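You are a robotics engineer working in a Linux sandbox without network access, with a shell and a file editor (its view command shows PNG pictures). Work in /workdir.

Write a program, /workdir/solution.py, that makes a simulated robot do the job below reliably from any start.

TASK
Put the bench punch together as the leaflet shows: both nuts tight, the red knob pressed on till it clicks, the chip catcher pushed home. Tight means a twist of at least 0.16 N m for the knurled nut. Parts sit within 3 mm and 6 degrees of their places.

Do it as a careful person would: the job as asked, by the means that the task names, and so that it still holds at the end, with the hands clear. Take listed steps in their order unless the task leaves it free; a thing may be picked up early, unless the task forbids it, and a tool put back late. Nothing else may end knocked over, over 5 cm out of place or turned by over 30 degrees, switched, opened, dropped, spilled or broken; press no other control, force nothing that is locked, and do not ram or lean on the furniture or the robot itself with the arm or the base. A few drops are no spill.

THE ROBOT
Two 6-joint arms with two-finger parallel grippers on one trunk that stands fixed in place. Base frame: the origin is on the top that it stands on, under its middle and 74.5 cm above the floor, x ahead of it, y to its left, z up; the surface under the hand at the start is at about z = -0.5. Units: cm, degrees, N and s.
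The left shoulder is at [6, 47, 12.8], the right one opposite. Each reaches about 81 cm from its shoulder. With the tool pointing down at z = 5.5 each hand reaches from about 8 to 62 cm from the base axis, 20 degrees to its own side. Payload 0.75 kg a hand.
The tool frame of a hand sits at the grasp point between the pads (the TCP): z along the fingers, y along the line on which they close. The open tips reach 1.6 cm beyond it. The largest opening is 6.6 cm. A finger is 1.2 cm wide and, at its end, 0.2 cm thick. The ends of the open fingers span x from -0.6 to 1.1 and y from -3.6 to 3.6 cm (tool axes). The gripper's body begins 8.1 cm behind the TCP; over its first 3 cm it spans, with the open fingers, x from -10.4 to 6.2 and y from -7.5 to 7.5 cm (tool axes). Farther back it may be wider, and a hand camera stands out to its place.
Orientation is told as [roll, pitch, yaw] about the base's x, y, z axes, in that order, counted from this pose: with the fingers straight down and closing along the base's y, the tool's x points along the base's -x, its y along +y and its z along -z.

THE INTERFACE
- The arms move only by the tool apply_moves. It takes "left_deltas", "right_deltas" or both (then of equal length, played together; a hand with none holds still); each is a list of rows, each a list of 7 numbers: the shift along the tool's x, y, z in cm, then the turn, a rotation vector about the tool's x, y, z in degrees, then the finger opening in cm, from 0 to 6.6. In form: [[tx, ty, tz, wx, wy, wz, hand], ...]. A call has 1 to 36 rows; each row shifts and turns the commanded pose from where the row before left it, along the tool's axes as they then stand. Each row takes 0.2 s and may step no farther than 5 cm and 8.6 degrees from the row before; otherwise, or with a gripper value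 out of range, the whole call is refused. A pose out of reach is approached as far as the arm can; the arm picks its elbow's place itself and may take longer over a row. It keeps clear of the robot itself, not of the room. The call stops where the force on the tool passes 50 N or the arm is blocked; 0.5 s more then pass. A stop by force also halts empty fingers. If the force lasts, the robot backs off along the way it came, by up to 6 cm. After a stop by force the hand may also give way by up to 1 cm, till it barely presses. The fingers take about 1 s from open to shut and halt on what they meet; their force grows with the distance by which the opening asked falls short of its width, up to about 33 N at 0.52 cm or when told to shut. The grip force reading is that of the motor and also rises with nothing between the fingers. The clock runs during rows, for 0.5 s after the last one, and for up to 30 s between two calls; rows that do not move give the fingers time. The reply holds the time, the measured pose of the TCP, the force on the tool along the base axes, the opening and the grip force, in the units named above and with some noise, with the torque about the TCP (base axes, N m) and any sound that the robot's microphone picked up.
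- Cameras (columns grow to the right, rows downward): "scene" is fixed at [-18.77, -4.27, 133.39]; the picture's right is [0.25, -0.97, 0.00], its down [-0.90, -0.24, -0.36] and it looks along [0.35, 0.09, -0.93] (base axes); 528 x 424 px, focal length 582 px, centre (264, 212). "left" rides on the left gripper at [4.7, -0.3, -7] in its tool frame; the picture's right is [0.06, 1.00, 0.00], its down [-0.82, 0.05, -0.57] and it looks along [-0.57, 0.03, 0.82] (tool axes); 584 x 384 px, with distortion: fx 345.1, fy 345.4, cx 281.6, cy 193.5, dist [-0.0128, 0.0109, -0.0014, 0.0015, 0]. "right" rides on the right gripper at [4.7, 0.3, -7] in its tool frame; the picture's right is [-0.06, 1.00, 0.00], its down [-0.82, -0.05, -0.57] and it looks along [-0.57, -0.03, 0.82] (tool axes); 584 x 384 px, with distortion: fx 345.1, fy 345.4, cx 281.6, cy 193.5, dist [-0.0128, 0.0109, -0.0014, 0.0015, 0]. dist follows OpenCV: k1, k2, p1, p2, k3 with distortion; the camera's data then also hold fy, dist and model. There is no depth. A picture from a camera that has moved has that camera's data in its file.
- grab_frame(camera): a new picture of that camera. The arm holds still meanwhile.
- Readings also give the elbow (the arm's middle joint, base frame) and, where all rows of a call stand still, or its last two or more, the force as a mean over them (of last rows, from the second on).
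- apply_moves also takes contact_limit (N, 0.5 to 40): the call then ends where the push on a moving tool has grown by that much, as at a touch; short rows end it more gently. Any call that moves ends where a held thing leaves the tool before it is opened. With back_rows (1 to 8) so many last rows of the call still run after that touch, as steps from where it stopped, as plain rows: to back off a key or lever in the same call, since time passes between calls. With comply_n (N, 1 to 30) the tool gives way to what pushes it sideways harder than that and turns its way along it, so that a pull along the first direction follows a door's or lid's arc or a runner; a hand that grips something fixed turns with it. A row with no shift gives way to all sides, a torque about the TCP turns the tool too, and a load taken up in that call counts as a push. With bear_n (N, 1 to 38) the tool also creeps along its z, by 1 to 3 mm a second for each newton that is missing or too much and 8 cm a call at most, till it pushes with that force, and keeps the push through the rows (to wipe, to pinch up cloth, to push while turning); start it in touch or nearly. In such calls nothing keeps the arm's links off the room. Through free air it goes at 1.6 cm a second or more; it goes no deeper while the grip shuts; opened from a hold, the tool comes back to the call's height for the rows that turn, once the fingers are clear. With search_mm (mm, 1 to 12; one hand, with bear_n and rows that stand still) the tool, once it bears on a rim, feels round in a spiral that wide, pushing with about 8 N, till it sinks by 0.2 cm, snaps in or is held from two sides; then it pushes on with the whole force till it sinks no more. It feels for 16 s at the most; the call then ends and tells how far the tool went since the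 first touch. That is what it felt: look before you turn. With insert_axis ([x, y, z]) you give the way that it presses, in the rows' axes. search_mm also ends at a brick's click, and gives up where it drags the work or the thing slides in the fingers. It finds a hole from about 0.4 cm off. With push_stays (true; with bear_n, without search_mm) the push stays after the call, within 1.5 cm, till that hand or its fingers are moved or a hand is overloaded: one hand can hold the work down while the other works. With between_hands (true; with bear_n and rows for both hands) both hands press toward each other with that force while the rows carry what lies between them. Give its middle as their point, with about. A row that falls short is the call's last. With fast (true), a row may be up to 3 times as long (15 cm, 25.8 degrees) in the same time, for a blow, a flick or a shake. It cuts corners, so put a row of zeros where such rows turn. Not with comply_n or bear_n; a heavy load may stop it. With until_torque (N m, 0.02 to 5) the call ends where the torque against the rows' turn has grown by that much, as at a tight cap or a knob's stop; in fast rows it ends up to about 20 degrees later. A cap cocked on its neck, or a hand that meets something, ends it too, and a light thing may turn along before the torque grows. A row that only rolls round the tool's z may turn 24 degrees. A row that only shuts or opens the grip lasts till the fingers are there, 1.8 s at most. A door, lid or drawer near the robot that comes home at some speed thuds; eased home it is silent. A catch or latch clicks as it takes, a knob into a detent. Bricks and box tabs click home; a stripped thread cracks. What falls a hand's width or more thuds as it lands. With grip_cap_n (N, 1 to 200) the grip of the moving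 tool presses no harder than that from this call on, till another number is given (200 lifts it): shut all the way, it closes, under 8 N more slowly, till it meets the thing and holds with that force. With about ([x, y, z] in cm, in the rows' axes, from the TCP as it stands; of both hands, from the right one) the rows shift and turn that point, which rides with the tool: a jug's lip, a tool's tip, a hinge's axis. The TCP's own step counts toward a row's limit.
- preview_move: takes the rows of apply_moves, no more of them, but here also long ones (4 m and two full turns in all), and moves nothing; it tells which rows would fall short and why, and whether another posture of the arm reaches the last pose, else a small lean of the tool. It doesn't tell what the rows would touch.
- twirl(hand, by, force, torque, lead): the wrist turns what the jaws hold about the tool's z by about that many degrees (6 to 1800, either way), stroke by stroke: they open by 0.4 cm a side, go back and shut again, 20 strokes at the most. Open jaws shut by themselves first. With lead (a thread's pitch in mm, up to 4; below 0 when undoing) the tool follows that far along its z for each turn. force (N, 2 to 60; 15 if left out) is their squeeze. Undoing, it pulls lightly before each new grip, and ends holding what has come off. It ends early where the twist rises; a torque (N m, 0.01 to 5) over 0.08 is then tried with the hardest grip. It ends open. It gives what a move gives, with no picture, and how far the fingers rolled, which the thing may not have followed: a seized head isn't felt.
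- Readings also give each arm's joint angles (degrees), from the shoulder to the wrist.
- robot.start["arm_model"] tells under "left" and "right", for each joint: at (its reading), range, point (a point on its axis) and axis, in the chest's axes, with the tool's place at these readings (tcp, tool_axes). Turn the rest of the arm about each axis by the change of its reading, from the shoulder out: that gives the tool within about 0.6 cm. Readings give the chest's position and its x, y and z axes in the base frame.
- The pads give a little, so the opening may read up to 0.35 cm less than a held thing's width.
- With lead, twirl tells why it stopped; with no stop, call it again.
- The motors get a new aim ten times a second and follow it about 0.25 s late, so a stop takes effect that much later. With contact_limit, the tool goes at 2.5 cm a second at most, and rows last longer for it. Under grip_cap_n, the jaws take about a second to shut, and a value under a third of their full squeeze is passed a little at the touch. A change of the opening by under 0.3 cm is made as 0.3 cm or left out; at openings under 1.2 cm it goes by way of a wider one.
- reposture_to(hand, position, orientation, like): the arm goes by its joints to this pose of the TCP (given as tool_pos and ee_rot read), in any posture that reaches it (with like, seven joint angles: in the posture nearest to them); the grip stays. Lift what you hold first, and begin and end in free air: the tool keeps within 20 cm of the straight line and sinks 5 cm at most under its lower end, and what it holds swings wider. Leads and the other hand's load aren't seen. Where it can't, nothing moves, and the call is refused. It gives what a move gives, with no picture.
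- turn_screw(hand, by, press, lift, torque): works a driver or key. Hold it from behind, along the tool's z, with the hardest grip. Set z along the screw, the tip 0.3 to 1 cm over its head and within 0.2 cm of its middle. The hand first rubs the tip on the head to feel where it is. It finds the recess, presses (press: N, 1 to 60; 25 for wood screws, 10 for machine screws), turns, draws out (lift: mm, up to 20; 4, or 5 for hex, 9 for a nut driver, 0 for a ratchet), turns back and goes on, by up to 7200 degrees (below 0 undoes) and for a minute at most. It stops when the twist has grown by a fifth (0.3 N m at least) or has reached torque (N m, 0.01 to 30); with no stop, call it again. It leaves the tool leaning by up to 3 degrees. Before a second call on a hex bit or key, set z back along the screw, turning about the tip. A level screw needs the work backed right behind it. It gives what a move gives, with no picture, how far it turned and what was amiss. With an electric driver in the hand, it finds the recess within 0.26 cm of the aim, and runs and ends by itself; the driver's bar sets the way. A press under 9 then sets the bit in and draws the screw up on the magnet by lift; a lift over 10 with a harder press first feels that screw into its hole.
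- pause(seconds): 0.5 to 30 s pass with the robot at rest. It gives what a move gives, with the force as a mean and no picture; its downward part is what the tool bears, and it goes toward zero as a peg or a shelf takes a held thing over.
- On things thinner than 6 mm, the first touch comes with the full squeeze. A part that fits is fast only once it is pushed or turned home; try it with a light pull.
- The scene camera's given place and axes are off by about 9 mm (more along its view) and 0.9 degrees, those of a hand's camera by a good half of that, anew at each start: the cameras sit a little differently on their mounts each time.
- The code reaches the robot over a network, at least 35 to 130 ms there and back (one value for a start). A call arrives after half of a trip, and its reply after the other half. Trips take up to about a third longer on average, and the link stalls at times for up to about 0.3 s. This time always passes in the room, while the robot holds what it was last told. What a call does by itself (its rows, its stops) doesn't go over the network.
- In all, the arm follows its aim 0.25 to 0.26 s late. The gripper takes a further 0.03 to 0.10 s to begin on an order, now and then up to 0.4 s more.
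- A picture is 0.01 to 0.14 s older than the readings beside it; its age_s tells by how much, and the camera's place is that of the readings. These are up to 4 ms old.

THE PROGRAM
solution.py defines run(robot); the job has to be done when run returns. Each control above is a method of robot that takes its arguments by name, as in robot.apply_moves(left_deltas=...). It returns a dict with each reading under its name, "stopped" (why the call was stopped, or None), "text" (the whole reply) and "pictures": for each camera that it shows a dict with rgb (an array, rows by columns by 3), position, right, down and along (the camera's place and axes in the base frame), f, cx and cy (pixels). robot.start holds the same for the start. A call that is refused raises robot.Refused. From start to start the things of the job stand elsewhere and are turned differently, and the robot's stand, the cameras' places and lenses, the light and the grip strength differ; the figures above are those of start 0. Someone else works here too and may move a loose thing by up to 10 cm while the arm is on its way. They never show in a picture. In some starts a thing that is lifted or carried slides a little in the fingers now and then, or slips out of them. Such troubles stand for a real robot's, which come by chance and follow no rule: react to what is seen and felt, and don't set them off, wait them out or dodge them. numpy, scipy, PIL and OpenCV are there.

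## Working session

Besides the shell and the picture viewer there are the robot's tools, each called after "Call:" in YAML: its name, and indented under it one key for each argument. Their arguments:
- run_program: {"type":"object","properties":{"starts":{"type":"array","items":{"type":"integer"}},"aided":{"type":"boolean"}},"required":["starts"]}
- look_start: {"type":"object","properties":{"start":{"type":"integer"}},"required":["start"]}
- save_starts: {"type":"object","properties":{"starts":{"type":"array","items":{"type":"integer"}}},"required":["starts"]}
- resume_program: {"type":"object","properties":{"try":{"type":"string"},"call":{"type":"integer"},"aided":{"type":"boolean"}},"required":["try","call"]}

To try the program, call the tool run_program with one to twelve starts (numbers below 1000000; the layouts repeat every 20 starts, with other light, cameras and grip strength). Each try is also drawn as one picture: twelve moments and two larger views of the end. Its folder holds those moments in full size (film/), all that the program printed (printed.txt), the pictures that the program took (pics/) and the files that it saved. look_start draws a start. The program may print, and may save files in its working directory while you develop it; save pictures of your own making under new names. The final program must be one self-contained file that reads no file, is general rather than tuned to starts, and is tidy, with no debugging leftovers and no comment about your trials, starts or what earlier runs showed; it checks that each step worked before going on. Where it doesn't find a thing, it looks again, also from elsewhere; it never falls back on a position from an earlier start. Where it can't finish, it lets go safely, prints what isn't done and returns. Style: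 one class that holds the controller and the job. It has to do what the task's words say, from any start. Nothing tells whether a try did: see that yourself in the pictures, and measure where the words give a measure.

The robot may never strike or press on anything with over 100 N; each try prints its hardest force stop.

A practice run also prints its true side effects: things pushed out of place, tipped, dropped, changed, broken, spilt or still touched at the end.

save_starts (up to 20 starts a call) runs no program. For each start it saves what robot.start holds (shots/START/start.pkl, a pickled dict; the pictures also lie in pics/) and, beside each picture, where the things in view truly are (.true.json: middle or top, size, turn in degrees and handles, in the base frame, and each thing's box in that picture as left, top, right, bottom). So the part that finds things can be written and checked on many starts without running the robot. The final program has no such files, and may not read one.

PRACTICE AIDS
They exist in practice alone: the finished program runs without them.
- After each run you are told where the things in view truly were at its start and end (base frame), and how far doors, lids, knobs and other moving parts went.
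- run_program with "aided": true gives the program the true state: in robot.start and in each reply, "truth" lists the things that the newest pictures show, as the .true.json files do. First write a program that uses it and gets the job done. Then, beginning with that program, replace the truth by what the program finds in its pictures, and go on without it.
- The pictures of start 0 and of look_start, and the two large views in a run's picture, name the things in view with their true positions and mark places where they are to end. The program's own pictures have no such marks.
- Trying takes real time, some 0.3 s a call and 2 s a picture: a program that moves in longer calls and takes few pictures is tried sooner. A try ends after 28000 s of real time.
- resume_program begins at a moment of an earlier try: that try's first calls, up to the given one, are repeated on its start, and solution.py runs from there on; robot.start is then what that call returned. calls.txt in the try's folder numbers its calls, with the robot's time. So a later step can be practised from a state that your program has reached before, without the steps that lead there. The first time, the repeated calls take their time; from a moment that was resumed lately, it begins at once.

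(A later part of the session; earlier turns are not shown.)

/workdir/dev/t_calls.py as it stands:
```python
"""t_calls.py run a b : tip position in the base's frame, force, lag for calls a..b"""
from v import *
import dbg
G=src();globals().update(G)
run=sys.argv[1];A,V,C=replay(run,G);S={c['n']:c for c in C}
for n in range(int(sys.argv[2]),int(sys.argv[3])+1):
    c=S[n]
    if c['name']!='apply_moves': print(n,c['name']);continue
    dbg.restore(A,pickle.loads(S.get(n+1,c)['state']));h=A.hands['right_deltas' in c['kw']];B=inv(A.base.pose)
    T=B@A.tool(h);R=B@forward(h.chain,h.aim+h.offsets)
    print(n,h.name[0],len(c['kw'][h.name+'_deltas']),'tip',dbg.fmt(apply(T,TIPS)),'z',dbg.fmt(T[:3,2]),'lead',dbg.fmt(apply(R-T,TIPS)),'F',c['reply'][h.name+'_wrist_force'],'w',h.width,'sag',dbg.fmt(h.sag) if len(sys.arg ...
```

Call:
run_program:
  starts: [0,1,7,9]
  aided: true

```text
start 0: the program ran to its end; ended at 1963 s after 944 calls; force stops 0; side effects: none; picture: runs/030_start0/film.png
truly, at the start (base frame, cm): bench punch base middle [31.2, 5.2, 5.4], turned 178.0 degrees; chip catcher middle [26.9, 46.1, 1.2], turned -37.0 degrees; guide block middle [45.5, 35.6, 2.2], turned -88.0 degrees; press bar middle [37.9, 35.2, 2.3], turned -88.0 degrees; die bush middle [22.0, -19.5, 1.1], turned -13.0 degrees; punch spring middle [41.4, -25.4, 1.5], turned -176.0 degrees; cutter pin middle [24.7, -24.1, 2.6], turned -132.0 degrees; die bush middle [35.0, -19.0, 1.2], turned 79.0 degrees; punch spring middle [43.8, -9.1, 0.7], turned 133.0 degrees; cutter pin middle [40.6, -20.7, 2.6], turned 80.0 degrees; knurled nut middle [22.7, -9.1, 0.2], turned -113.0 degrees; knurled nut middle [32.1, -11.3, 0.6], turned 56.0 degrees; palm knob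 middle [26.6, 29.7, 1.6], turned 29.0 degrees; punch parts board middle [35.2, -20.6, 1.3], turned -92.0 degrees; punch bar board middle [35.7, 35.1, 0.4], turned -88.0 degrees; punch leaflet middle [62.3, 17.1, 12.7], turned -92.0 degrees
truly, at the end (base frame, cm): bench punch base middle [30.7, 6.2, 5.4], turned -175.0 degrees; chip catcher middle [30.5, 8.4, 1.1], turned -175.0 degrees; guide block middle [30.7, 6.2, 5.0], turned 5.0 degrees; press bar middle [30.7, 6.2, 10.0], turned 5.0 degrees; die bush middle [26.7, 5.9, 2.9], turned 25.0 degrees; punch spring middle [34.7, 6.6, 6.7], turned -131.0 degrees; cutter pin middle [26.7, 6.0, 6.6], turned -98.0 degrees; die bush middle [34.8, 6.6, 2.9], turned -109.0 degrees; punch spring middle [26.7, 5.9, 6.7], turned 144.0 degrees; cutter pin middle [34.7, 6.6, 6.6], turned 115.0 degrees; knurled nut middle [40.9, 7.0, 10.9], turned -123.0 degrees; knurled nut middle [20.5, 5.3, 10.9], turned 133.0 degrees; palm knob middle [30.7, 6.2, 11.5], turned 20.0 degrees; punch bar board middle [35.7, 35.1, 0.4], turned -88.0 degrees; punch parts board middle [35.2, -20.6, 1.3], turned -92.0 degrees
The bench punch is together.

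start 1: the program ran to its end; ended at 1075 s after 536 calls; force stops 0; side effects: none; picture: runs/030_start1/film.png
truly, at the start (base frame, cm): bench punch base middle [26.3, 1.4, 5.0], turned -33.0 degrees; chip catcher middle [22.2, 42.1, 0.7], turned -142.0 degrees; guide block middle [46.1, 35.6, 1.2], turned -82.0 degrees; press bar middle [36.8, 33.5, 1.9], turned -93.0 degrees; die bush middle [25.9, -12.8, 0.0], turned -5.0 degrees; punch spring middle [30.5, -17.1, 1.0], turned 34.0 degrees; cutter pin middle [39.1, -15.9, 2.2], turned 150.0 degrees; die bush middle [39.0, -24.7, 0.7], turned -88.0 degrees; punch spring middle [14.5, -14.5, -0.2], turned -95.0 degrees; cutter pin middle [28.9, -30.1, 2.2], turned -131.0 degrees; knurled nut middle [17.6, -20.0, 0.5], turned 89.0 degrees; knurled nut middle [21.1, -29.9, 0.5], turned -54.0 degrees; palm knob middle [27.6, 24.2, 1.2], turned -58.0 degrees; punch parts board middle [29.3, -22.9, 0.8], turned -95.0 degrees; punch bar board middle [32.4, 29.5, -0.1], turned -95.0 degrees; punch leaflet middle [57.5, -0.3, 12.3], turned -92.0 degrees
truly, at the end (base frame, cm): bench punch base middle [26.2, 1.3, 5.0], turned -33.0 degrees; chip catcher middle [22.2, 42.1, 0.7], turned -142.0 degrees; guide block middle [26.2, 1.4, 4.5], turned -33.0 degrees; press bar middle [26.2, 1.3, 9.6], turned -33.0 degrees; punch spring middle [22.8, 3.7, 6.2], turned 60.0 degrees; punch spring middle [29.7, -0.8, 6.2], turned 115.0 degrees; knurled nut middle [17.7, 6.9, 10.9], turned 6.0 degrees; knurled nut middle [21.1, -29.9, 0.5], turned -54.0 degrees; palm knob middle [27.6, 24.2, 1.2], turned -58.0 degrees; punch parts board middle [29.3, -22.9, 0.8], turned -95.0 degrees; punch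 bar board middle [32.4, 29.5, -0.1], turned -95.0 degrees
Stopped, as the nut has slipped. Not fitted: nut, nut, knob, catcher.

start 7: the program ran to its end; ended at 2445 s after 1578 calls; force stops 0; side effects: none; picture: runs/030_start7/film.png
truly, at the start (base frame, cm): bench punch base middle [29.4, 2.9, 5.3], turned -177.0 degrees; chip catcher middle [20.5, 38.1, 1.1], turned -122.0 degrees; guide block middle [41.4, 30.7, 2.1], turned -89.0 degrees; press bar middle [33.8, 30.6, 2.2], turned -89.0 degrees; die bush middle [23.8, -26.4, 1.0], turned 137.0 degrees; punch spring middle [21.1, -18.5, 1.4], turned -30.0 degrees; cutter pin middle [36.1, -19.6, 2.5], turned 167.0 degrees; die bush middle [34.9, -24.9, 1.0], turned 172.0 degrees; punch spring middle [36.9, -28.7, 1.4], turned 153.0 degrees; cutter pin middle [42.5, -26.5, 2.5], turned 79.0 degrees; knurled nut middle [25.3, -14.6, 0.9], turned -120.0 degrees; knurled nut middle [36.7, -14.1, 0.9], turned 77.0 degrees; palm knob middle [21.9, 20.5, 1.5], turned 65.0 degrees; punch parts board middle [34.5, -21.7, 1.2], turned -88.0 degrees; punch bar board middle [31.6, 30.6, 0.3], turned -89.0 degrees; punch leaflet middle [58.9, 9.8, 12.6], turned -85.0 degrees
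truly, at the end (base frame, cm): bench punch base middle [28.8, 2.9, 5.3], turned -172.0 degrees; chip catcher middle [28.5, 5.1, 0.9], turned -172.0 degrees; guide block middle [28.8, 2.9, 4.9], turned -172.0 degrees; press bar middle [28.8, 2.8, 9.9], turned 8.0 degrees; die bush middle [24.9, 2.3, 2.8], turned 175.0 degrees; punch spring middle [32.8, 3.5, 6.6], turned -38.0 degrees; cutter pin middle [32.8, 3.4, 6.5], turned 178.0 degrees; die bush middle [32.7, 3.4, 2.8], turned 61.0 degrees; punch spring middle [24.8, 2.3, 6.6], turned 20.0 degrees; cutter pin middle [24.9, 2.3, 6.5], turned 147.0 degrees; knurled nut middle [18.7, 1.4, 10.8], turned 93.0 degrees; knurled nut middle [38.9, 4.4, 10.8], turned 87.0 degrees; palm knob middle [28.8, 2.8, 11.4], turned 60.0 degrees; punch bar board middle [31.6, 30.6, 0.3], turned -89.0 degrees; punch parts board middle [34.5, -21.7, 1.2], turned -88.0 degrees
The bench punch is together.

start 9: the program ran to its end; ended at 1834 s after 1011 calls; force stops 0; side effects: none; picture: runs/030_start9/film.png
truly, at the start (base frame, cm): bench punch base middle [33.1, -1.0, 5.0], turned -180.0 degrees; chip catcher middle [23.9, 27.3, 0.8], turned 91.0 degrees; guide block middle [42.0, 26.5, 1.8], turned -87.0 degrees; press bar middle [34.4, 26.2, 1.9], turned -87.0 degrees; die bush middle [25.0, -34.7, 0.7], turned -153.0 degrees; punch spring middle [29.7, -15.8, -0.1], turned -180.0 degrees; cutter pin middle [29.5, -22.7, 2.2], turned -9.0 degrees; die bush middle [35.0, -19.3, 0.7], turned 87.0 degrees; punch spring middle [38.0, -26.2, 1.1], turned 137.0 degrees; cutter pin middle [38.6, -8.5, -0.3], turned 19.0 degrees; knurled nut middle [20.1, -21.8, 0.1], turned -28.0 degrees;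 knurled nut middle [21.6, -28.0, 0.6], turned 82.0 degrees; palm knob middle [21.4, 13.9, 1.2], turned -8.0 degrees; punch parts board middle [34.5, -26.3, 0.9], turned -87.0 degrees; punch bar board middle [32.2, 26.1, 0.0], turned -87.0 degrees; punch leaflet middle [59.2, -2.5, 12.3], turned -86.0 degrees
truly, at the end (base frame, cm): bench punch base middle [32.7, -3.8, 5.0], turned 166.0 degrees; chip catcher middle [23.9, 27.3, 0.8], turned 91.0 degrees; guide block middle [32.6, -3.7, 4.6], turned 166.0 degrees; press bar middle [34.4, 26.2, 1.9], turned -87.0 degrees; punch spring middle [36.5, -4.8, 6.3], turned 45.0 degrees; cutter pin middle [36.5, -4.6, 6.2], turned 7.0 degrees; punch spring middle [28.7, -2.7, 6.3], turned 115.0 degrees; knurled nut middle [13.5, -21.9, -0.2], turned 53.0 degrees; knurled nut middle [21.6, -28.0, 0.6], turned 82.0 degrees; palm knob middle [21.4, 13.9, 1.2], turned -8.0 degrees; punch parts board middle [34.5, -26.3, 0.9], turned -88.0 degrees; punch bar board middle [32.2, 26.1, 0.0], turned -87.0 degrees
Stopped, as no pin was found. Not fitted: pin, bar, nut, nut, knob, catcher.
```

```bash
cd /workdir && for s in 0 1 7 9; do echo == $s; grep -E "DONE|TROUBLE|stopped|heard|GAVE|WIND" runs/030_start$s/log.txt | grep -v "torque grew" | cut -c1-130; done
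```

```text
== 0
 129   278   88 DONE 0 bush
 143   310   91 TROUBLE 1 there is no room for the hand at the bush
 179   379   97 DONE 1 bush
 218   466  100 DONE 2 guide
 255   544  106 TROUBLE 3 the spring does not sit right
 284   603  111 DONE 3 spring
 321   673  117 TROUBLE 4 the spring does not sit right
 360   761  128 TROUBLE 4 the spring does not sit right
 393   829  135 DONE 4 spring
 427   894  139 DONE 5 pin
 461   960  143 DONE 6 pin
 505  1049  147 DONE 7 bar
 674  1403  160 DONE 8 nut
 711  1481  176 TROUBLE 9 no clear way for the right arm
 842  1752  187 DONE 9 nut
 876  1822  191   >> apply_moves None heard: snap
 882  1834  192 DONE 10 knob
 943  1957  197 DONE 11 catcher
== 1
 159   319   90 DONE 0 bush
 172   348   93 TROUBLE 1 there is no room for the hand at the bush
 193   393   98 TROUBLE 1 there is no room for the hand at the bush
 245   493  104 DONE 1 bush
 285   574  107 DONE 2 guide
 312   629  112 DONE 3 spring
 350   703  116 DONE 4 spring
 383   766  121 DONE 5 pin
 418   843  126 DONE 6 pin
 452   910  130 DONE 7 bar
 512  1046  134 TROUBLE 8 the right hand met something
 516  1062  135 TROUBLE 8 the nut has slipped
 518  1063  135 TROUBLE 8 the nut has slipped
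 520  1064  135 TROUBLE 8 the nut has slipped
 522  1066  135 TROUBLE 8 the nut has slipped
 524  1067  136 TROUBLE 8 the nut has slipped
 526  1068  136 WIND UP Traceback (most recent call last):
 528  1069  136 WIND UP Traceback (most recent call last):
 530  1071  136 WIND UP Traceback (most recent call last):
 532  1072  136 WIND UP Traceback (most recent call last):
 534  1073  137 WIND UP Traceback (most recent call last):
 536  1074  137 WIND UP Traceback (most recent call last):
== 7
 105   225   88 DONE 0 bush
 138   296   96 DONE 1 bush
 205   418  101 DONE 2 guide
 241   492  105 DONE 3 spring
 273   557  111 TROUBLE 4 the spring does not sit right
 389   799  143 DONE 4 spring
 430   882  148 DONE 5 pin
 463   952  153 DONE 6 pin
 502  1028  157 DONE 7 bar
1110  1547  240 TROUBLE 8 no way was found to hold the nut
1309  1909  260 DONE 8 nut
1441  2175  267 DONE 9 nut
1476  2248  271   >> apply_moves None heard: snap
1482  2260  271 DONE 10 knob
1496  2285  274 TROUBLE 11 the left hand met something
1577  2440  282 DONE 11 catcher
== 9
 106   233   68 DONE 0 bush
 135   290   73 DONE 1 bush
 174   369   76 DONE 2 guide
 207   458   81 DONE 3 spring
 243   531   86 TROUBLE 4 the spring does not sit right
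 288   620   95 DONE 4 spring
 332   704  104 DONE 5 pin
 505   979  137 TROUBLE 6 no pin was found
 606  1148  149 TROUBLE 6 no pin was found
 707  1314  161 TROUBLE 6 no pin was found
 808  1485  175 TROUBLE 6 no pin was found
 909  1654  189 TROUBLE 6 no pin was found
1010  1825  203 TROUBLE 6 no pin was found
```

View /workdir/runs/030_start0/film.png

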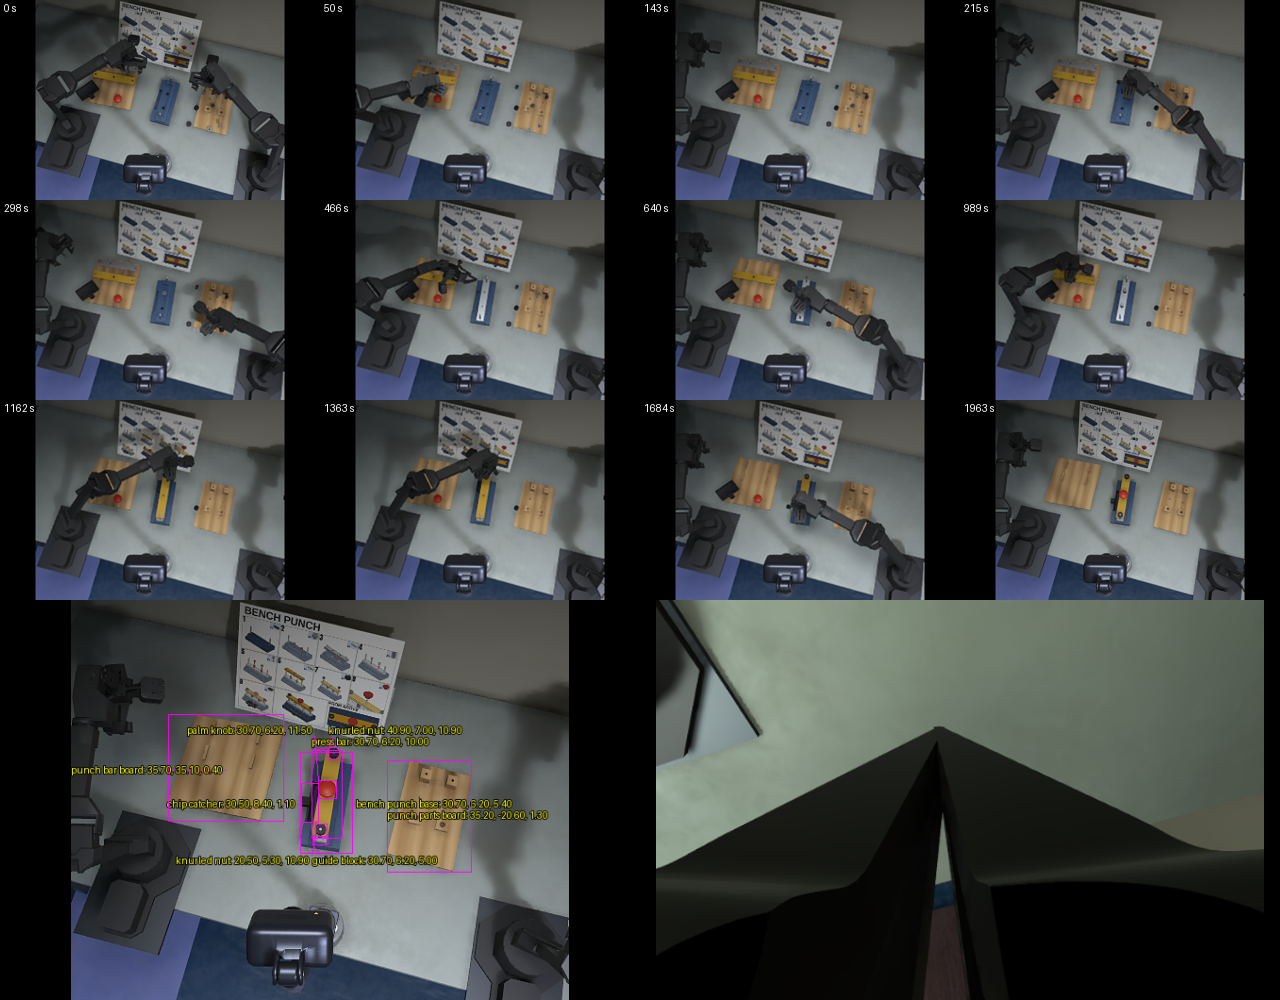

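```bash
cd /workdir && cat > dev/rg.sh <<'E'
#!/bin/bash
# rg.sh run from to [exclude] [width]
awk -v a=$2 -v b=$3 '$1+0>=a && $1+0<=b' /workdir/runs/$1/log.txt | grep -v -E "spot|every row|None stops so far|${4:-sneak}" | sed -E 's/^( *[0-9]+) +[0-9]+ +[0-9]+ /\1 /; s/-0\.00/0/g; s/ 0\.00/ 0/g' | cut -c1-${5:-150}
E
chmod +x dev/rg.sh; dev/rg.sh 030_start0 129 393; echo; dev/rg.sh 030_start1 159 245 | grep -E "plan|in hand|TROU|insp"
```

```text
 129   base 0.85 767.48 True [0.03 0 -0.02 -0.08 0.07 -0.02]
 129   trace 12:0.1 13:0.1 13:0.1 13:0.1 12:0.1
 129 confirm bush 0.96 12.48 0.12 [-0.10 -0.05 -0.01 0.42 -0.19 0] TRUE [-4.02 -0.13 3.40]t0 y-109 base [-0.17 0.23 0.01]
 129 DONE 0 bush
 133 inspect bush 2 bush 0.97 17.07 tilt 0.27 [22.02 -19.71 0.30] [0.01 -0.01 -0.05]
 133 plan bush 2.85 r0:1.5 r0:2.6 [27.00 5.37]
 136   before grip 0.92 100.12 [0.02 -0.05 0 0.01 0.02 0]
 141   gripped bush 1.95 2.18
 143   in hand bush 0.95 63.03 True [-0.02 -0.18 -0.05 -0.12 0.77 -0.01]
 143 TROUBLE 1 there is no room for the hand at the bush
 145   in hand bush 0.99 65.58 True [0 0 0 0.05 0 0]
 151   base 0.91 763.21 True [0.01 0 -0.05 -0.19 0.06 0.05]
 156 inspect bush 2 bush 0.91 16.01 tilt 0.23 [14.94 -6.11 -0.55] [0.01 -0.04 -0.01]
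 156 plan bush 2.89 r0:1.6 r0:2.6 [26.99 5.36]
 158   before grip 0.95 103.72 [0 -0.03 0 0.02 0.01 0]
 163   gripped bush 1.95 2.18
 165   in hand bush 1.00 66.00 True [0.00 0.03 0 -0.05 0.40 0]
 167   in hand bush 0.94 61.85 True [0 0 0 0.02 0 0]
 167   base 0.72 94.23 True [-0.03 -0.02 -0.02 0.16 0.10 0.07]
 171   hover 0 [0.01 0.02 0.06]
 172   down 0 [0.04 0.04 0.16]
 173   in hand bush 0.90 52.05 True [0.00 0 -0.01 0.05 -0.06 0]
 173   base 0.71 74.05 True [0.04 0.07 0.03 0.25 -0.11 -0.19]
 173   seen [0.09 0 -0.70] TRUE [4.10 -0.07 3.60]t1 y24 [-4.02 -0.13 3.40]t0 y-109 base [-0.15 0.29 0.01]
 179   base 0.82 672.38 True [-0.05 -0.06 -0.01 -0.03 0.04 0.11]
 179   trace 12:0.1 12:0.1 12:0.1 12:0.1 12:0.1
 179 confirm bush 0.93 11.80 0.11 [0.00 -0.10 -0.01 0.36 0.38 0] TRUE [4.00 -0.07 3.40]t0 y25 [-4.02 -0.13 3.40]t0 y-109 base [-0.19 0.23 0.01]
 179 DONE 1 bush
 184 inspect guide 2 guide 0.81 88.73 tilt 0.59 [45.89 35.30 1.30] [0 -0.02 -0.02]
 184 plan guide 0.73 l0:1.6 l0:0.4 [31.32 5.99]
 187   before grip 0.71 128.24 [0.04 0.01 -0.01 0 -0.13 0.21]
 192   gripped guide 3.56 3.58
 194   in hand guide 0.70 104.12 True [-0.16 -0.20 0.12 0.03 -0.17 -0.20]
 197   in hand guide 0.70 98.80 True [0.08 -0.05 -0.01 0.44 -0.95 0.03]
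 197   base 1.00 21.00 True [0 0.01 0 0 0 0.08]
 201   hover 0 [-0.04 -0.03 0.10 -0.04 -0.04 0.04]
 202   down 6.63 [-0.02 0.09 6.86 -0.02 0.02 6.77]
 203   in hand guide 0.72 103.53 True [0.02 0.01 -0.04 -0.32 0.48 0.02]
 203   base 0.73 40.00 True [0.04 -0.01 0 0.06 -0.04 0.47]
 203   seen [-0.02 0.17 -0.46 -0.02 -0.08 -0.71] TRUE [0.09 -0.11 12.30]t1 y4 base [-0.16 0.24 0.01]
 204   slide [0.06 0.02 6.07 0.06 -0.07 6.17]
 205   slide [0.01 0.03 5.31 0.01 -0.09 5.52]
 206   slide [0.00 0.04 4.59 0 -0.07 4.73]
 207   slide [0.02 0.02 3.86 0.02 -0.09 3.97]
 208   slide [0.01 0.01 3.15 0.01 -0.09 3.18]
 209   slide [0.02 0.02 2.27 0.02 -0.08 2.38]
 210   slide [0.02 0.03 1.43 0.02 -0.05 1.58]
 211   slide [0.02 0.02 0.69 0.02 -0.10 0.77]
 212   slide [0.00 0.01 0.16 0 -0.06 0.20]
 218   base 0.79 840.67 True [-0.09 -0.02 -0.04 0.20 -0.12 -0.53]
 218   trace 104:0.1 104:0.1 104:0.1 103:0.1 104:0.1
 218 confirm guide 0.87 103.88 0.12 [0.09 0.04 0.05 -0.82 0.12 0.51] TRUE [0.10 -0.01 5.50]t0 y5 base [-0.25 0.21 0.01]
 218 DONE 2 guide
 223 inspect spring 2 spring 0.73 12.03 tilt 0.10 [41.39 -25.63 0.20] [-0.02 0.01 -0.19]
 223 plan spring 0.91 r19:1.8 r19:0.4 [35.00 6.19]
 225   before grip 0.71 73.30 [-0.05 -0.03 0 0 0.02 0]
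 230   gripped spring 1.58 1.64
 232   in hand spring 0.60 45.35 True [0.00 -0.04 -0.09 1.70 -0.91 -0.31]
 234   in hand spring 0.60 45.75 True [0.02 -0.01 -0.12 -1.08 1.01 0.16]
 234   base 0.56 86.02 True [0.04 -0.05 -0.02 -0.05 -0.19 0.07]
 247   down [0.31 0.07 0.60]
 253   base 0.68 643.67 True [0.06 0.06 -0.03 -0.22 -0.09 0.05]
 253   trace -1:0.1 7:0.7 7:0.7 6:0.6 6:0.7
 253 confirm spring 0.56 7.26 0.65 [-0.22 -0.36 0.39 2.45 -5.70 0.09] TRUE [-4.35 -0.59 7.40]t20 y-140 base [-0.15 0.23 0.01]
 255   base 0.70 1164.88 True [0 0 -0.05 -0.03 -0.14 -0.03]
 255   trace -1:0.1 10:0.7 8:0.6 7:0.6 5:0.6
 255 confirm spring 0.55 10.02 0.70 [-0.20 -0.27 0.43 7.99 -7.13 -0.30] TRUE [-4.35 -0.60 7.40]t20 y-140 base [-0.15 0.23 0.01]
 255 TROUBLE 3 the spring does not sit right
 257   base 0.86 787.56 True [-0.03 0 0.02 0.17 0.09 0]
 261 inspect spring 2 spring 0.74 15.57 tilt 20.37 [35.05 6.49 5.72] [-0.09 -0.04 -0.04]
 261 plan spring 1.84 r20:2.0 r40:1.1 [34.75 5.82]
 264   before grip 0.65 80.80 [-0.07 -0.03 0 -0.01 -0.01 0]
 269   gripped spring 1.55 1.64
 271   in hand spring 0.61 51.73 True [0.02 0.06 -0.07 -0.74 1.90 0.29]
 273   in hand spring 0.61 52.29 True [0.02 -0.01 -0.04 -0.17 0.83 0.06]
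 273   base 0.66 115.80 True [0.09 0.01 0.07 -0.07 0.29 -0.27]
 278   down [-0.08 0.06 -0.09]
 284   base 0.69 565.11 True [-0.07 -0.02 -0.05 -0.04 -0.09 0.28]
 284   trace 21:0.2 21:0.2 21:0.2 22:0.2 22:0.2
 284 confirm spring 0.86 20.95 0.19 [0.05 -0.12 0.13 0.45 0.77 0] TRUE [-3.92 -0.12 7.20]t0 y-132 base [-0.16 0.22 0.01]
 284 DONE 3 spring
 288 inspect spring 2 spring 0.79 17.76 tilt 0.78 [43.92 -9.43 -0.50] [-0.02 0.06 -0.09]
 288 plan spring 0.60 r9:1.7 r9:0.2 [27.02 5.81]
 290   before grip 0.79 96.74 [0.00 0.02 0 0.05 0.02 0]
 295   gripped spring 1.58 1.64
 297   in hand spring 0.42 34.94 True [-0.05 0.04 0.01 0.46 -0.40 -0.05]
 299   in hand spring 0.39 32.89 True [-0.03 0.03 0 -0.65 -1.83 0.04]
 299   base 0.66 161.74 True [0.01 -0.05 -0.07 0.29 0.24 0.04]
 313   down [0.38 0.05 0.52]
 319   base 0.64 572.47 True [-0.01 0.09 0.05 0.26 -0.06 -0.08]
 319   trace 1:0.3 6:0.6 5:0.7 6:0.6 -3:0.6
 319 confirm spring 0.55 6.18 0.61 [-0.07 -0.54 0.11 2.48 1.83 0.22] TRUE [-3.92 -0.13 7.20]t0 y-132 [3.95 -0.88 7.40]t20 y157 base [-0.16 0.26 0.01]
 321   base 0.69 1038.32 True [0 -0.03 -0.05 0.15 0.13 -0.04]
 321   trace -1:0.2 9:0.7 3:0.6 5:0.7 -6:0.6
 321 confirm spring 0.57 9.02 0.71 [-0.03 -0.47 -0.29 8.19 -2.18 -0.03] TRUE [-3.92 -0.13 7.20]t0 y-132 [3.95 -0.87 7.40]t20 y157 base [-0.16 0.23 0.0
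 321 TROUBLE 4 the spring does not sit right
 323   base 0.75 578.03 True [0.00 -0.03 -0.01 -0.02 0.04 -0.02]
 327   base 0.72 903.47 True [0.01 0 -0.06 0.02 -0.03 0.02]
 327   trace 20:0.2 20:0.2 20:0.2 20:0.2 20:0.2
 327 confirm spring 0.83 19.51 0.16 [0.08 -0.14 0.04 -0.60 0.08 0] TRUE [-3.92 -0.13 7.20]t0 y-132 [3.95 -0.88 7.40]t20 y157 base [-0.15 0.20 0.01]
 335 inspect spring 4 spring 0.61 15.01 tilt 2.42 [27.03 6.66 5.16] [0.07 0.48 0.13]
 335 plan spring 0.94 r17:1.8 r19:0.4 [26.93 5.65]
 337   before grip 0.56 56.66 [0.05 -0.06 0 0.03 0 0]
 343   gripped spring 1.55 1.64
 345   in hand spring 0.62 51.23 False [-0.18 -0.04 -0.47 -0.08 17.65 0.05]
 347   in hand spring 0.64 52.67 True [0.02 0 -0.03 0.10 0.55 -0.03]
 347   base 0.72 120.97 True [-0.05 -0.09 0.05 -0.37 0.06 0]
 352   down [0.30 0.13 0.53]
 358   base 0.65 675.37 True [0.04 0.12 0.08 0.66 0.16 0.06]
 358   trace -3:0.1 6:0.7 5:0.7 -1:0.5 5:0.6
 358 confirm spring 0.54 6.36 0.75 [-0.21 -0.54 0.32 3.08 -4.29 -0.33] TRUE [-3.92 -0.13 7.20]t0 y-132 [3.75 -0.87 7.40]t20 y146 base [-0.16 0.22 0.01
 360   base 0.68 1075.69 False [0.02 0 -0.09 0.10 -0.05 -0.13]
 360   trace -5:0.1 7:0.6 5:0.6 4:0.7 -4:0.4
 360 confirm spring 0.53 7.05 0.65 [-0.13 -0.38 -0.19 9.09 -4.46 -0.12] TRUE [-3.92 -0.13 7.20]t0 y-132 [3.75 -0.86 7.40]t20 y146 base [-0.15 0.23 0.0
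 360 TROUBLE 4 the spring does not sit right
 362   base 0.75 577.28 True [-0.01 -0.01 -0.02 -0.02 0.05 0.05]
 366   base 0.69 869.70 True [0.01 -0.01 0 -0.06 -0.06 0.01]
 366   trace 19:0.2 21:0.2 21:0.2 21:0.2 21:0.2
 366 confirm spring 0.83 19.03 0.16 [0.09 -0.16 0.01 -0.93 0.02 0] TRUE [-3.92 -0.13 7.20]t0 y-132 [3.75 -0.86 7.40]t20 y146 base [-0.15 0.21 0.01]
 370 inspect spring 2 spring 0.72 14.07 tilt 19.56 [27.04 6.18 5.61] [-0.03 0.08 0.49]
 370 plan spring 1.23 r10:1.8 r30:0.7 [26.83 5.46]
 373   before grip 0.65 81.16 [-0.07 -0.03 0 0.05 0.02 -0.01]
 378   gripped spring 1.58 1.64
 380   in hand spring 0.43 33.08 True [-0.13 0.01 0.01 0.46 -4.47 -0.11]
 382   in hand spring 0.45 37.14 True [-0.05 0.07 0.01 0.19 -0.20 -0.05]
 382   base 0.61 149.18 True [0 0.09 0.09 0.25 -0.01 -0.37]
 387   down [0.19 0.13 0.38]
 393   base 0.62 543.93 True [-0.03 -0.05 0.03 0.25 0.13 0.37]
 393   trace 19:0.1 19:0.1 19:0.1 19:0.1 18:0.1
 393 confirm spring 0.82 18.75 0.14 [0.06 -0.13 0.04 -0.09 -0.11 0] TRUE [-3.92 -0.13 7.20]t0 y-132 [4.10 -0.08 7.20]t0 y143 base [-0.18 0.25 0.01]
 393 DONE 4 spring

 163 inspect bush 2 bush 0.97 16.66 tilt 0.23 [32.33 -24.59 -0.28] [-0.02 -0.06 -0.08]
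 163 plan bush 2.24 r0:1.5 r0:2.0 [29.39 -0.89]
 172   in hand bush 0.96 65.38 True [0 0.02 -0.02 -0.01 0.38 0]
 172 TROUBLE 1 there is no room for the hand at the bush
 174   in hand bush 0.93 63.44 True [0.01 0 -0.01 -0.13 0.16 0]
 184 inspect bush 2 bush 0.87 14.72 tilt 0.72 [15.03 -5.89 -1.03] [0.01 0.03 -0.07]
 184 plan bush 2.27 r0:1.6 r0:2.0 [29.40 -0.90]
 193   in hand bush 0.92 69.26 True [0.02 -0.09 -0.05 0.03 0.84 0.05]
 193 TROUBLE 1 there is no room for the hand at the bush
 196   in hand bush 0.96 71.83 True [0.00 0 0 -0.04 0.09 0]
 206 inspect bush 2 bush 0.89 15.69 tilt 0.49 [8.94 -22.06 -1.03] [-0.05 0.01 -0.07]
 206 plan bush 2.20 r0:1.5 r0:2.0 [29.43 -0.91]
 215   in hand bush 1.00 67.97 True [0.04 0.04 -0.06 0.47 -0.16 -0.01]
 217   in hand bush 0.98 66.67 True [0.00 0 0 -0.10 0.04 0]
 224   in hand bush 0.96 65.16 True [0.03 -0.01 -0.01 -0.33 0.01 0]
 231   in hand bush 0.98 66.97 True [0.01 0 -0.01 -0.06 0.40 0]
 239   in hand bush 1.00 49.84 True [0.01 0 0 -0.03 0.30 0]
```

```bash
cd /workdir && dev/rg.sh 030_start0 234 247 XXX;  dev/rg.sh 030_start0 299 313 XXX; dev/rg.sh 030_start0 347 352 XXX; cd dev; python3 t_calls.py 030_start0 234 249 | cut -c1-130; cd ..; for s in 1 7 9; do echo == $s; grep -E -B3 "  down \[" runs/030_start$s/log.txt | cut -c1-5,16-130; done
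```

```text
 234   in hand spring 0.60 45.75 True [0.02 -0.01 -0.12 -1.08 1.01 0.16]
 234   base 0.56 86.02 True [0.04 -0.05 -0.02 -0.05 -0.19 0.07]
 238     sneak 3 [-0.16 -0.06 -0.15] [0.13 -0.09 0.39 -0.08 0.07 -0.06]
 242     sneak 3 [-0.10 0.12 -0.10] [0.17 0.06 0.12 -0.09 0.34 0.09]
 246     sneak 3 [-0.15 0.05 0.09] [0.15 -0.23 0.28 -0.02 0.21 0.04]
 247   down [0.31 0.07 0.60]
 299   in hand spring 0.39 32.89 True [-0.03 0.03 0 -0.65 -1.83 0.04]
 299   base 0.66 161.74 True [0.01 -0.05 -0.07 0.29 0.24 0.04]
 304     sneak 3 [0.08 -0.01 -0.05] [0.11 -0.04 0.19 0.55 0.25 0.33]
 308     sneak 3 [-0.10 0 -0.09] [0.10 0.09 0.01 0.04 -0.08 0.40]
 312     sneak 3 [0.00 0.04 0.07] [-0.07 -0.05 -0.03 -0.23 0.06 -0.23]
 313   down [0.38 0.05 0.52]
 347   in hand spring 0.64 52.67 True [0.02 0 -0.03 0.10 0.55 -0.03]
 347   base 0.72 120.97 True [-0.05 -0.09 0.05 -0.37 0.06 0]
 351     sneak 3 [-0.01 -0.07 0.01] [-0.02 -0.15 0.29 0.08 0.26 0.27]
 352   down [0.30 0.13 0.53]
234 grab_frame
235 r 4 tip [-4.81 0.08 8.77] z [-0.17 -0.30 -0.94] lead [0.53 -0.41 -0.94] F [6.7, 14.4, 0.4] w 1.58 sag 
236 r 6 tip [-4.41 -0.34 8.13] z [-0.17 -0.30 -0.94] lead [0.27 -0.03 -0.71] F [1.3, 1.6, 2.3] w 1.58 sag 
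237 r 6 tip [-4.15 -0.36 7.36] z [-0.16 -0.30 -0.94] lead [0.03 -0.02 -0.03] F [-1.9, -3.1, 0.5] w 1.58 sag 
238 r 6 tip [-4.12 -0.33 7.34] z [-0.16 -0.30 -0.94] lead [-1.31 0.25 3.65] F [-4.3, -7.4, -1.0] w 1.58 sag 
239 r 4 tip [-4.80 -0.13 9.06] z [-0.17 -0.30 -0.94] lead [0.30 -0.21 0.63] F [0.2, 0.6, -4.3] w 1.58 sag 
240 r 6 tip [-4.60 -0.30 8.56] z [-0.17 -0.31 -0.93] lead [0.38 0.03 -1.22] F [7.3, 11.8, 0.5] w 1.58 sag 
241 r 6 tip [-4.35 -0.22 7.69] z [-0.16 -0.30 -0.94] lead [0.20 -0.21 -0.54] F [-2.5, -3.5, 0.6] w 1.58 sag 
242 r 6 tip [-4.20 -0.51 7.39] z [-0.17 -0.31 -0.94] lead [-1.19 0.55 3.36] F [-1.7, -2.9, 0.5] w 1.58 sag 
243 r 4 tip [-4.81 -0.01 9.03] z [-0.18 -0.30 -0.94] lead [0.41 -0.23 -1.11] F [0.0, 0.5, -4.2] w 1.58 sag 
244 r 6 tip [-4.67 -0.26 8.55] z [-0.17 -0.30 -0.94] lead [0.55 -0.03 -1.37] F [-0.1, -0.8, 2.3] w 1.58 sag 
245 r 6 tip [-4.32 -0.31 7.58] z [-0.16 -0.31 -0.94] lead [0.33 -0.03 -0.58] F [1.4, 3.9, 2.2] w 1.58 sag 
246 r 6 tip [-4.15 -0.44 7.58] z [-0.17 -0.31 -0.94] lead [-0.47 0.49 -1.72] F [0.3, -1.0, 2.4] w 1.58 sag 
247 r 16 tip [-4.38 -0.67 7.30] z [-0.17 -0.32 -0.93] lead [-0.23 0.72 -1.44] F [0.3, 1.9, 7.2] w 1.58 sag 
248 r 2 tip [-4.35 -0.69 7.30] z [-0.17 -0.32 -0.93] lead [0.21 1.62 2.91] F [0.0, 0.6, 0.2] w 2.76 sag 
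249 r 7 tip [-3.71 0.48 9.14] z [-0.16 -0.30 -0.94] lead [2.40 3.68 2.95] F [6.5, 12.9, -0.7] w 2.76 sag 
== 1
 301    in hand spring 0.68 45.78 True [0.01 0.01 -0.01 -0.47 0.05 -0.00]
 301    base 0.80 354.47 True [0.05 -0.05 0.04 -0.22 -0.06 -0.13]
 305      sneak 3 [-0.02 0.04 -0.04] [0.02 -0.09 0.25 -0.01 0.35 0.21]
 306    down [0.02 0.08 0.12]
--
 335      sneak 3 [-0.02 -0.08 0.06] [0.01 -0.15 -0.10 -1.50 -0.45 -1.44]
 339      sneak 3 [0.08 -0.08 0.08] [-0.13 -0.12 -0.07 -0.58 -0.27 -0.79]
 343      sneak 3 [-0.01 0.04 -0.02] [0.08 0.02 0.22 0.68 0.58 0.62]
 344    down [0.12 0.09 0.50]
== 7
 226      sneak 3 [0.03 -0.07 -0.18] [0.13 0.26 -0.15 0.52 -0.25 0.12]
 230      sneak 3 [0.07 -0.06 -0.20] [-0.14 -0.05 0.48 -0.12 0.48 0.13]
 234      sneak 3 [0.05 -0.15 -0.23] [-0.09 0.24 -0.05 0.06 -0.29 -0.20]
 235    down [0.32 -0.07 0.52]
--
 256    base 0.70 139.31 True [0.01 -0.01 -0.07 -0.50 0.07 -0.08]
 260      sneak 3 [-0.06 -0.06 -0.08] [0.03 -0.08 0.30 -0.05 0.11 0.12]
 264      sneak 3 [-0.04 -0.04 -0.12] [0.02 0.06 0.13 -0.06 0.05 0.18]
 265    down [0.04 -0.02 0.45]
--
 378    in hand spring 0.81 55.73 True [-0.00 0.00 -0.01 -0.60 -0.73 -0.35]
 378    base 0.85 158.51 True [-0.07 0.21 -0.03 0.21 0.04 -0.11]
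 382      sneak 3 [-0.02 -0.00 -0.05] [0.05 0.03 0.08 0.52 -0.06 0.33]
 383    down [0.07 -0.11 0.11]
== 9
 196    in hand spring 0.72 61.16 True [0.02 0.00 -0.01 -0.52 0.11 0.29]
 196    base 0.76 184.91 True [0.10 -0.07 0.14 -0.21 -0.16 -0.01]
 200      sneak 3 [0.05 -0.04 -0.05] [-0.09 0.09 -0.06 -0.12 -0.07 0.03]
 201    down [0.14 -0.03 0.09]
--
 226      sneak 3 [0.03 -0.09 -0.09] [-0.14 -0.00 0.18 -0.16 0.04 -0.49]
 230      sneak 3 [-0.01 -0.14 -0.01] [-0.01 0.00 0.02 0.14 -0.31 0.32]
 234      sneak 3 [-0.05 0.05 -0.06] [0.06 0.34 -0.46 -0.07 -0.45 -0.26]
 235    down [0.28 0.10 0.69]
--
 273      sneak 3 [0.15 0.21 0.09] [-0.07 0.17 -0.41 -0.07 0.14 -0.15]
 277      sneak 3 [0.06 0.07 -0.02] [0.03 0.14 -0.18 0.17 0.03 0.10]
 281      sneak 3 [0.05 -0.03 0.07] [-0.15 -0.10 0.03 -0.22 0.02 -0.20]
 282    down [-0.07 -0.01 -0.22]
```

```bash
cd /workdir/dev && cat ov.py pics.py | head -50; python3 ov.py z2 030_start0 234 299 347 382
```

```text
"""ov.py run n n n ... : hand pictures at or just before these calls, with the model as it stood right after"""
from v import *
import dbg
G=src();globals().update(G);ims=[];lab=[];run=None;zoom=1.2;cols=2
for a in sys.argv[1:]:
    if a[0]=='z': zoom=float(a[1:]);cols=max(1,int(1500/584/zoom));continue
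    if '_' in a: run=a;A,V,C=replay(run,G);continue
    n=max(k for k in V.idx if k<=int(a));v=V[n]
    c=([c for c in C if c['n']==n+1] or C[-1:])[0];dbg.restore(A,pickle.loads(c['state']))
    cam=A.camera(v);P=[(t,cam@t.pose) for t in A.things if t.pose is not None]
    if v.hand.held: P.append((v.hand.held,v.hand.mount@v.hand.grip))
    v.blockers=[(t,inv(p)) for t,p in P]
    ims.append(draw(v,[visible_edges(v,t,p)[1] for t,p in P[::-1]],zoom=zoom));lab.append(run[-2:]+':%d'%n)
show(ims,cols,1,labels=lab,gamma=0.6)
"""pics.py run n n n ... : hand pictures at or just before these calls"""
from v import *
G=src();ims=[];lab=[];run=None
for a in sys.argv[1:]:
    if '_' in a: run=a;A,V,C=replay(run,G);continue
    n=max(k for k in V.idx if k<=int(a));ims.append(V[n].rgb);lab.append(run[-2:]+':%d'%n)
show(ims,3,.8,labels=lab)
```

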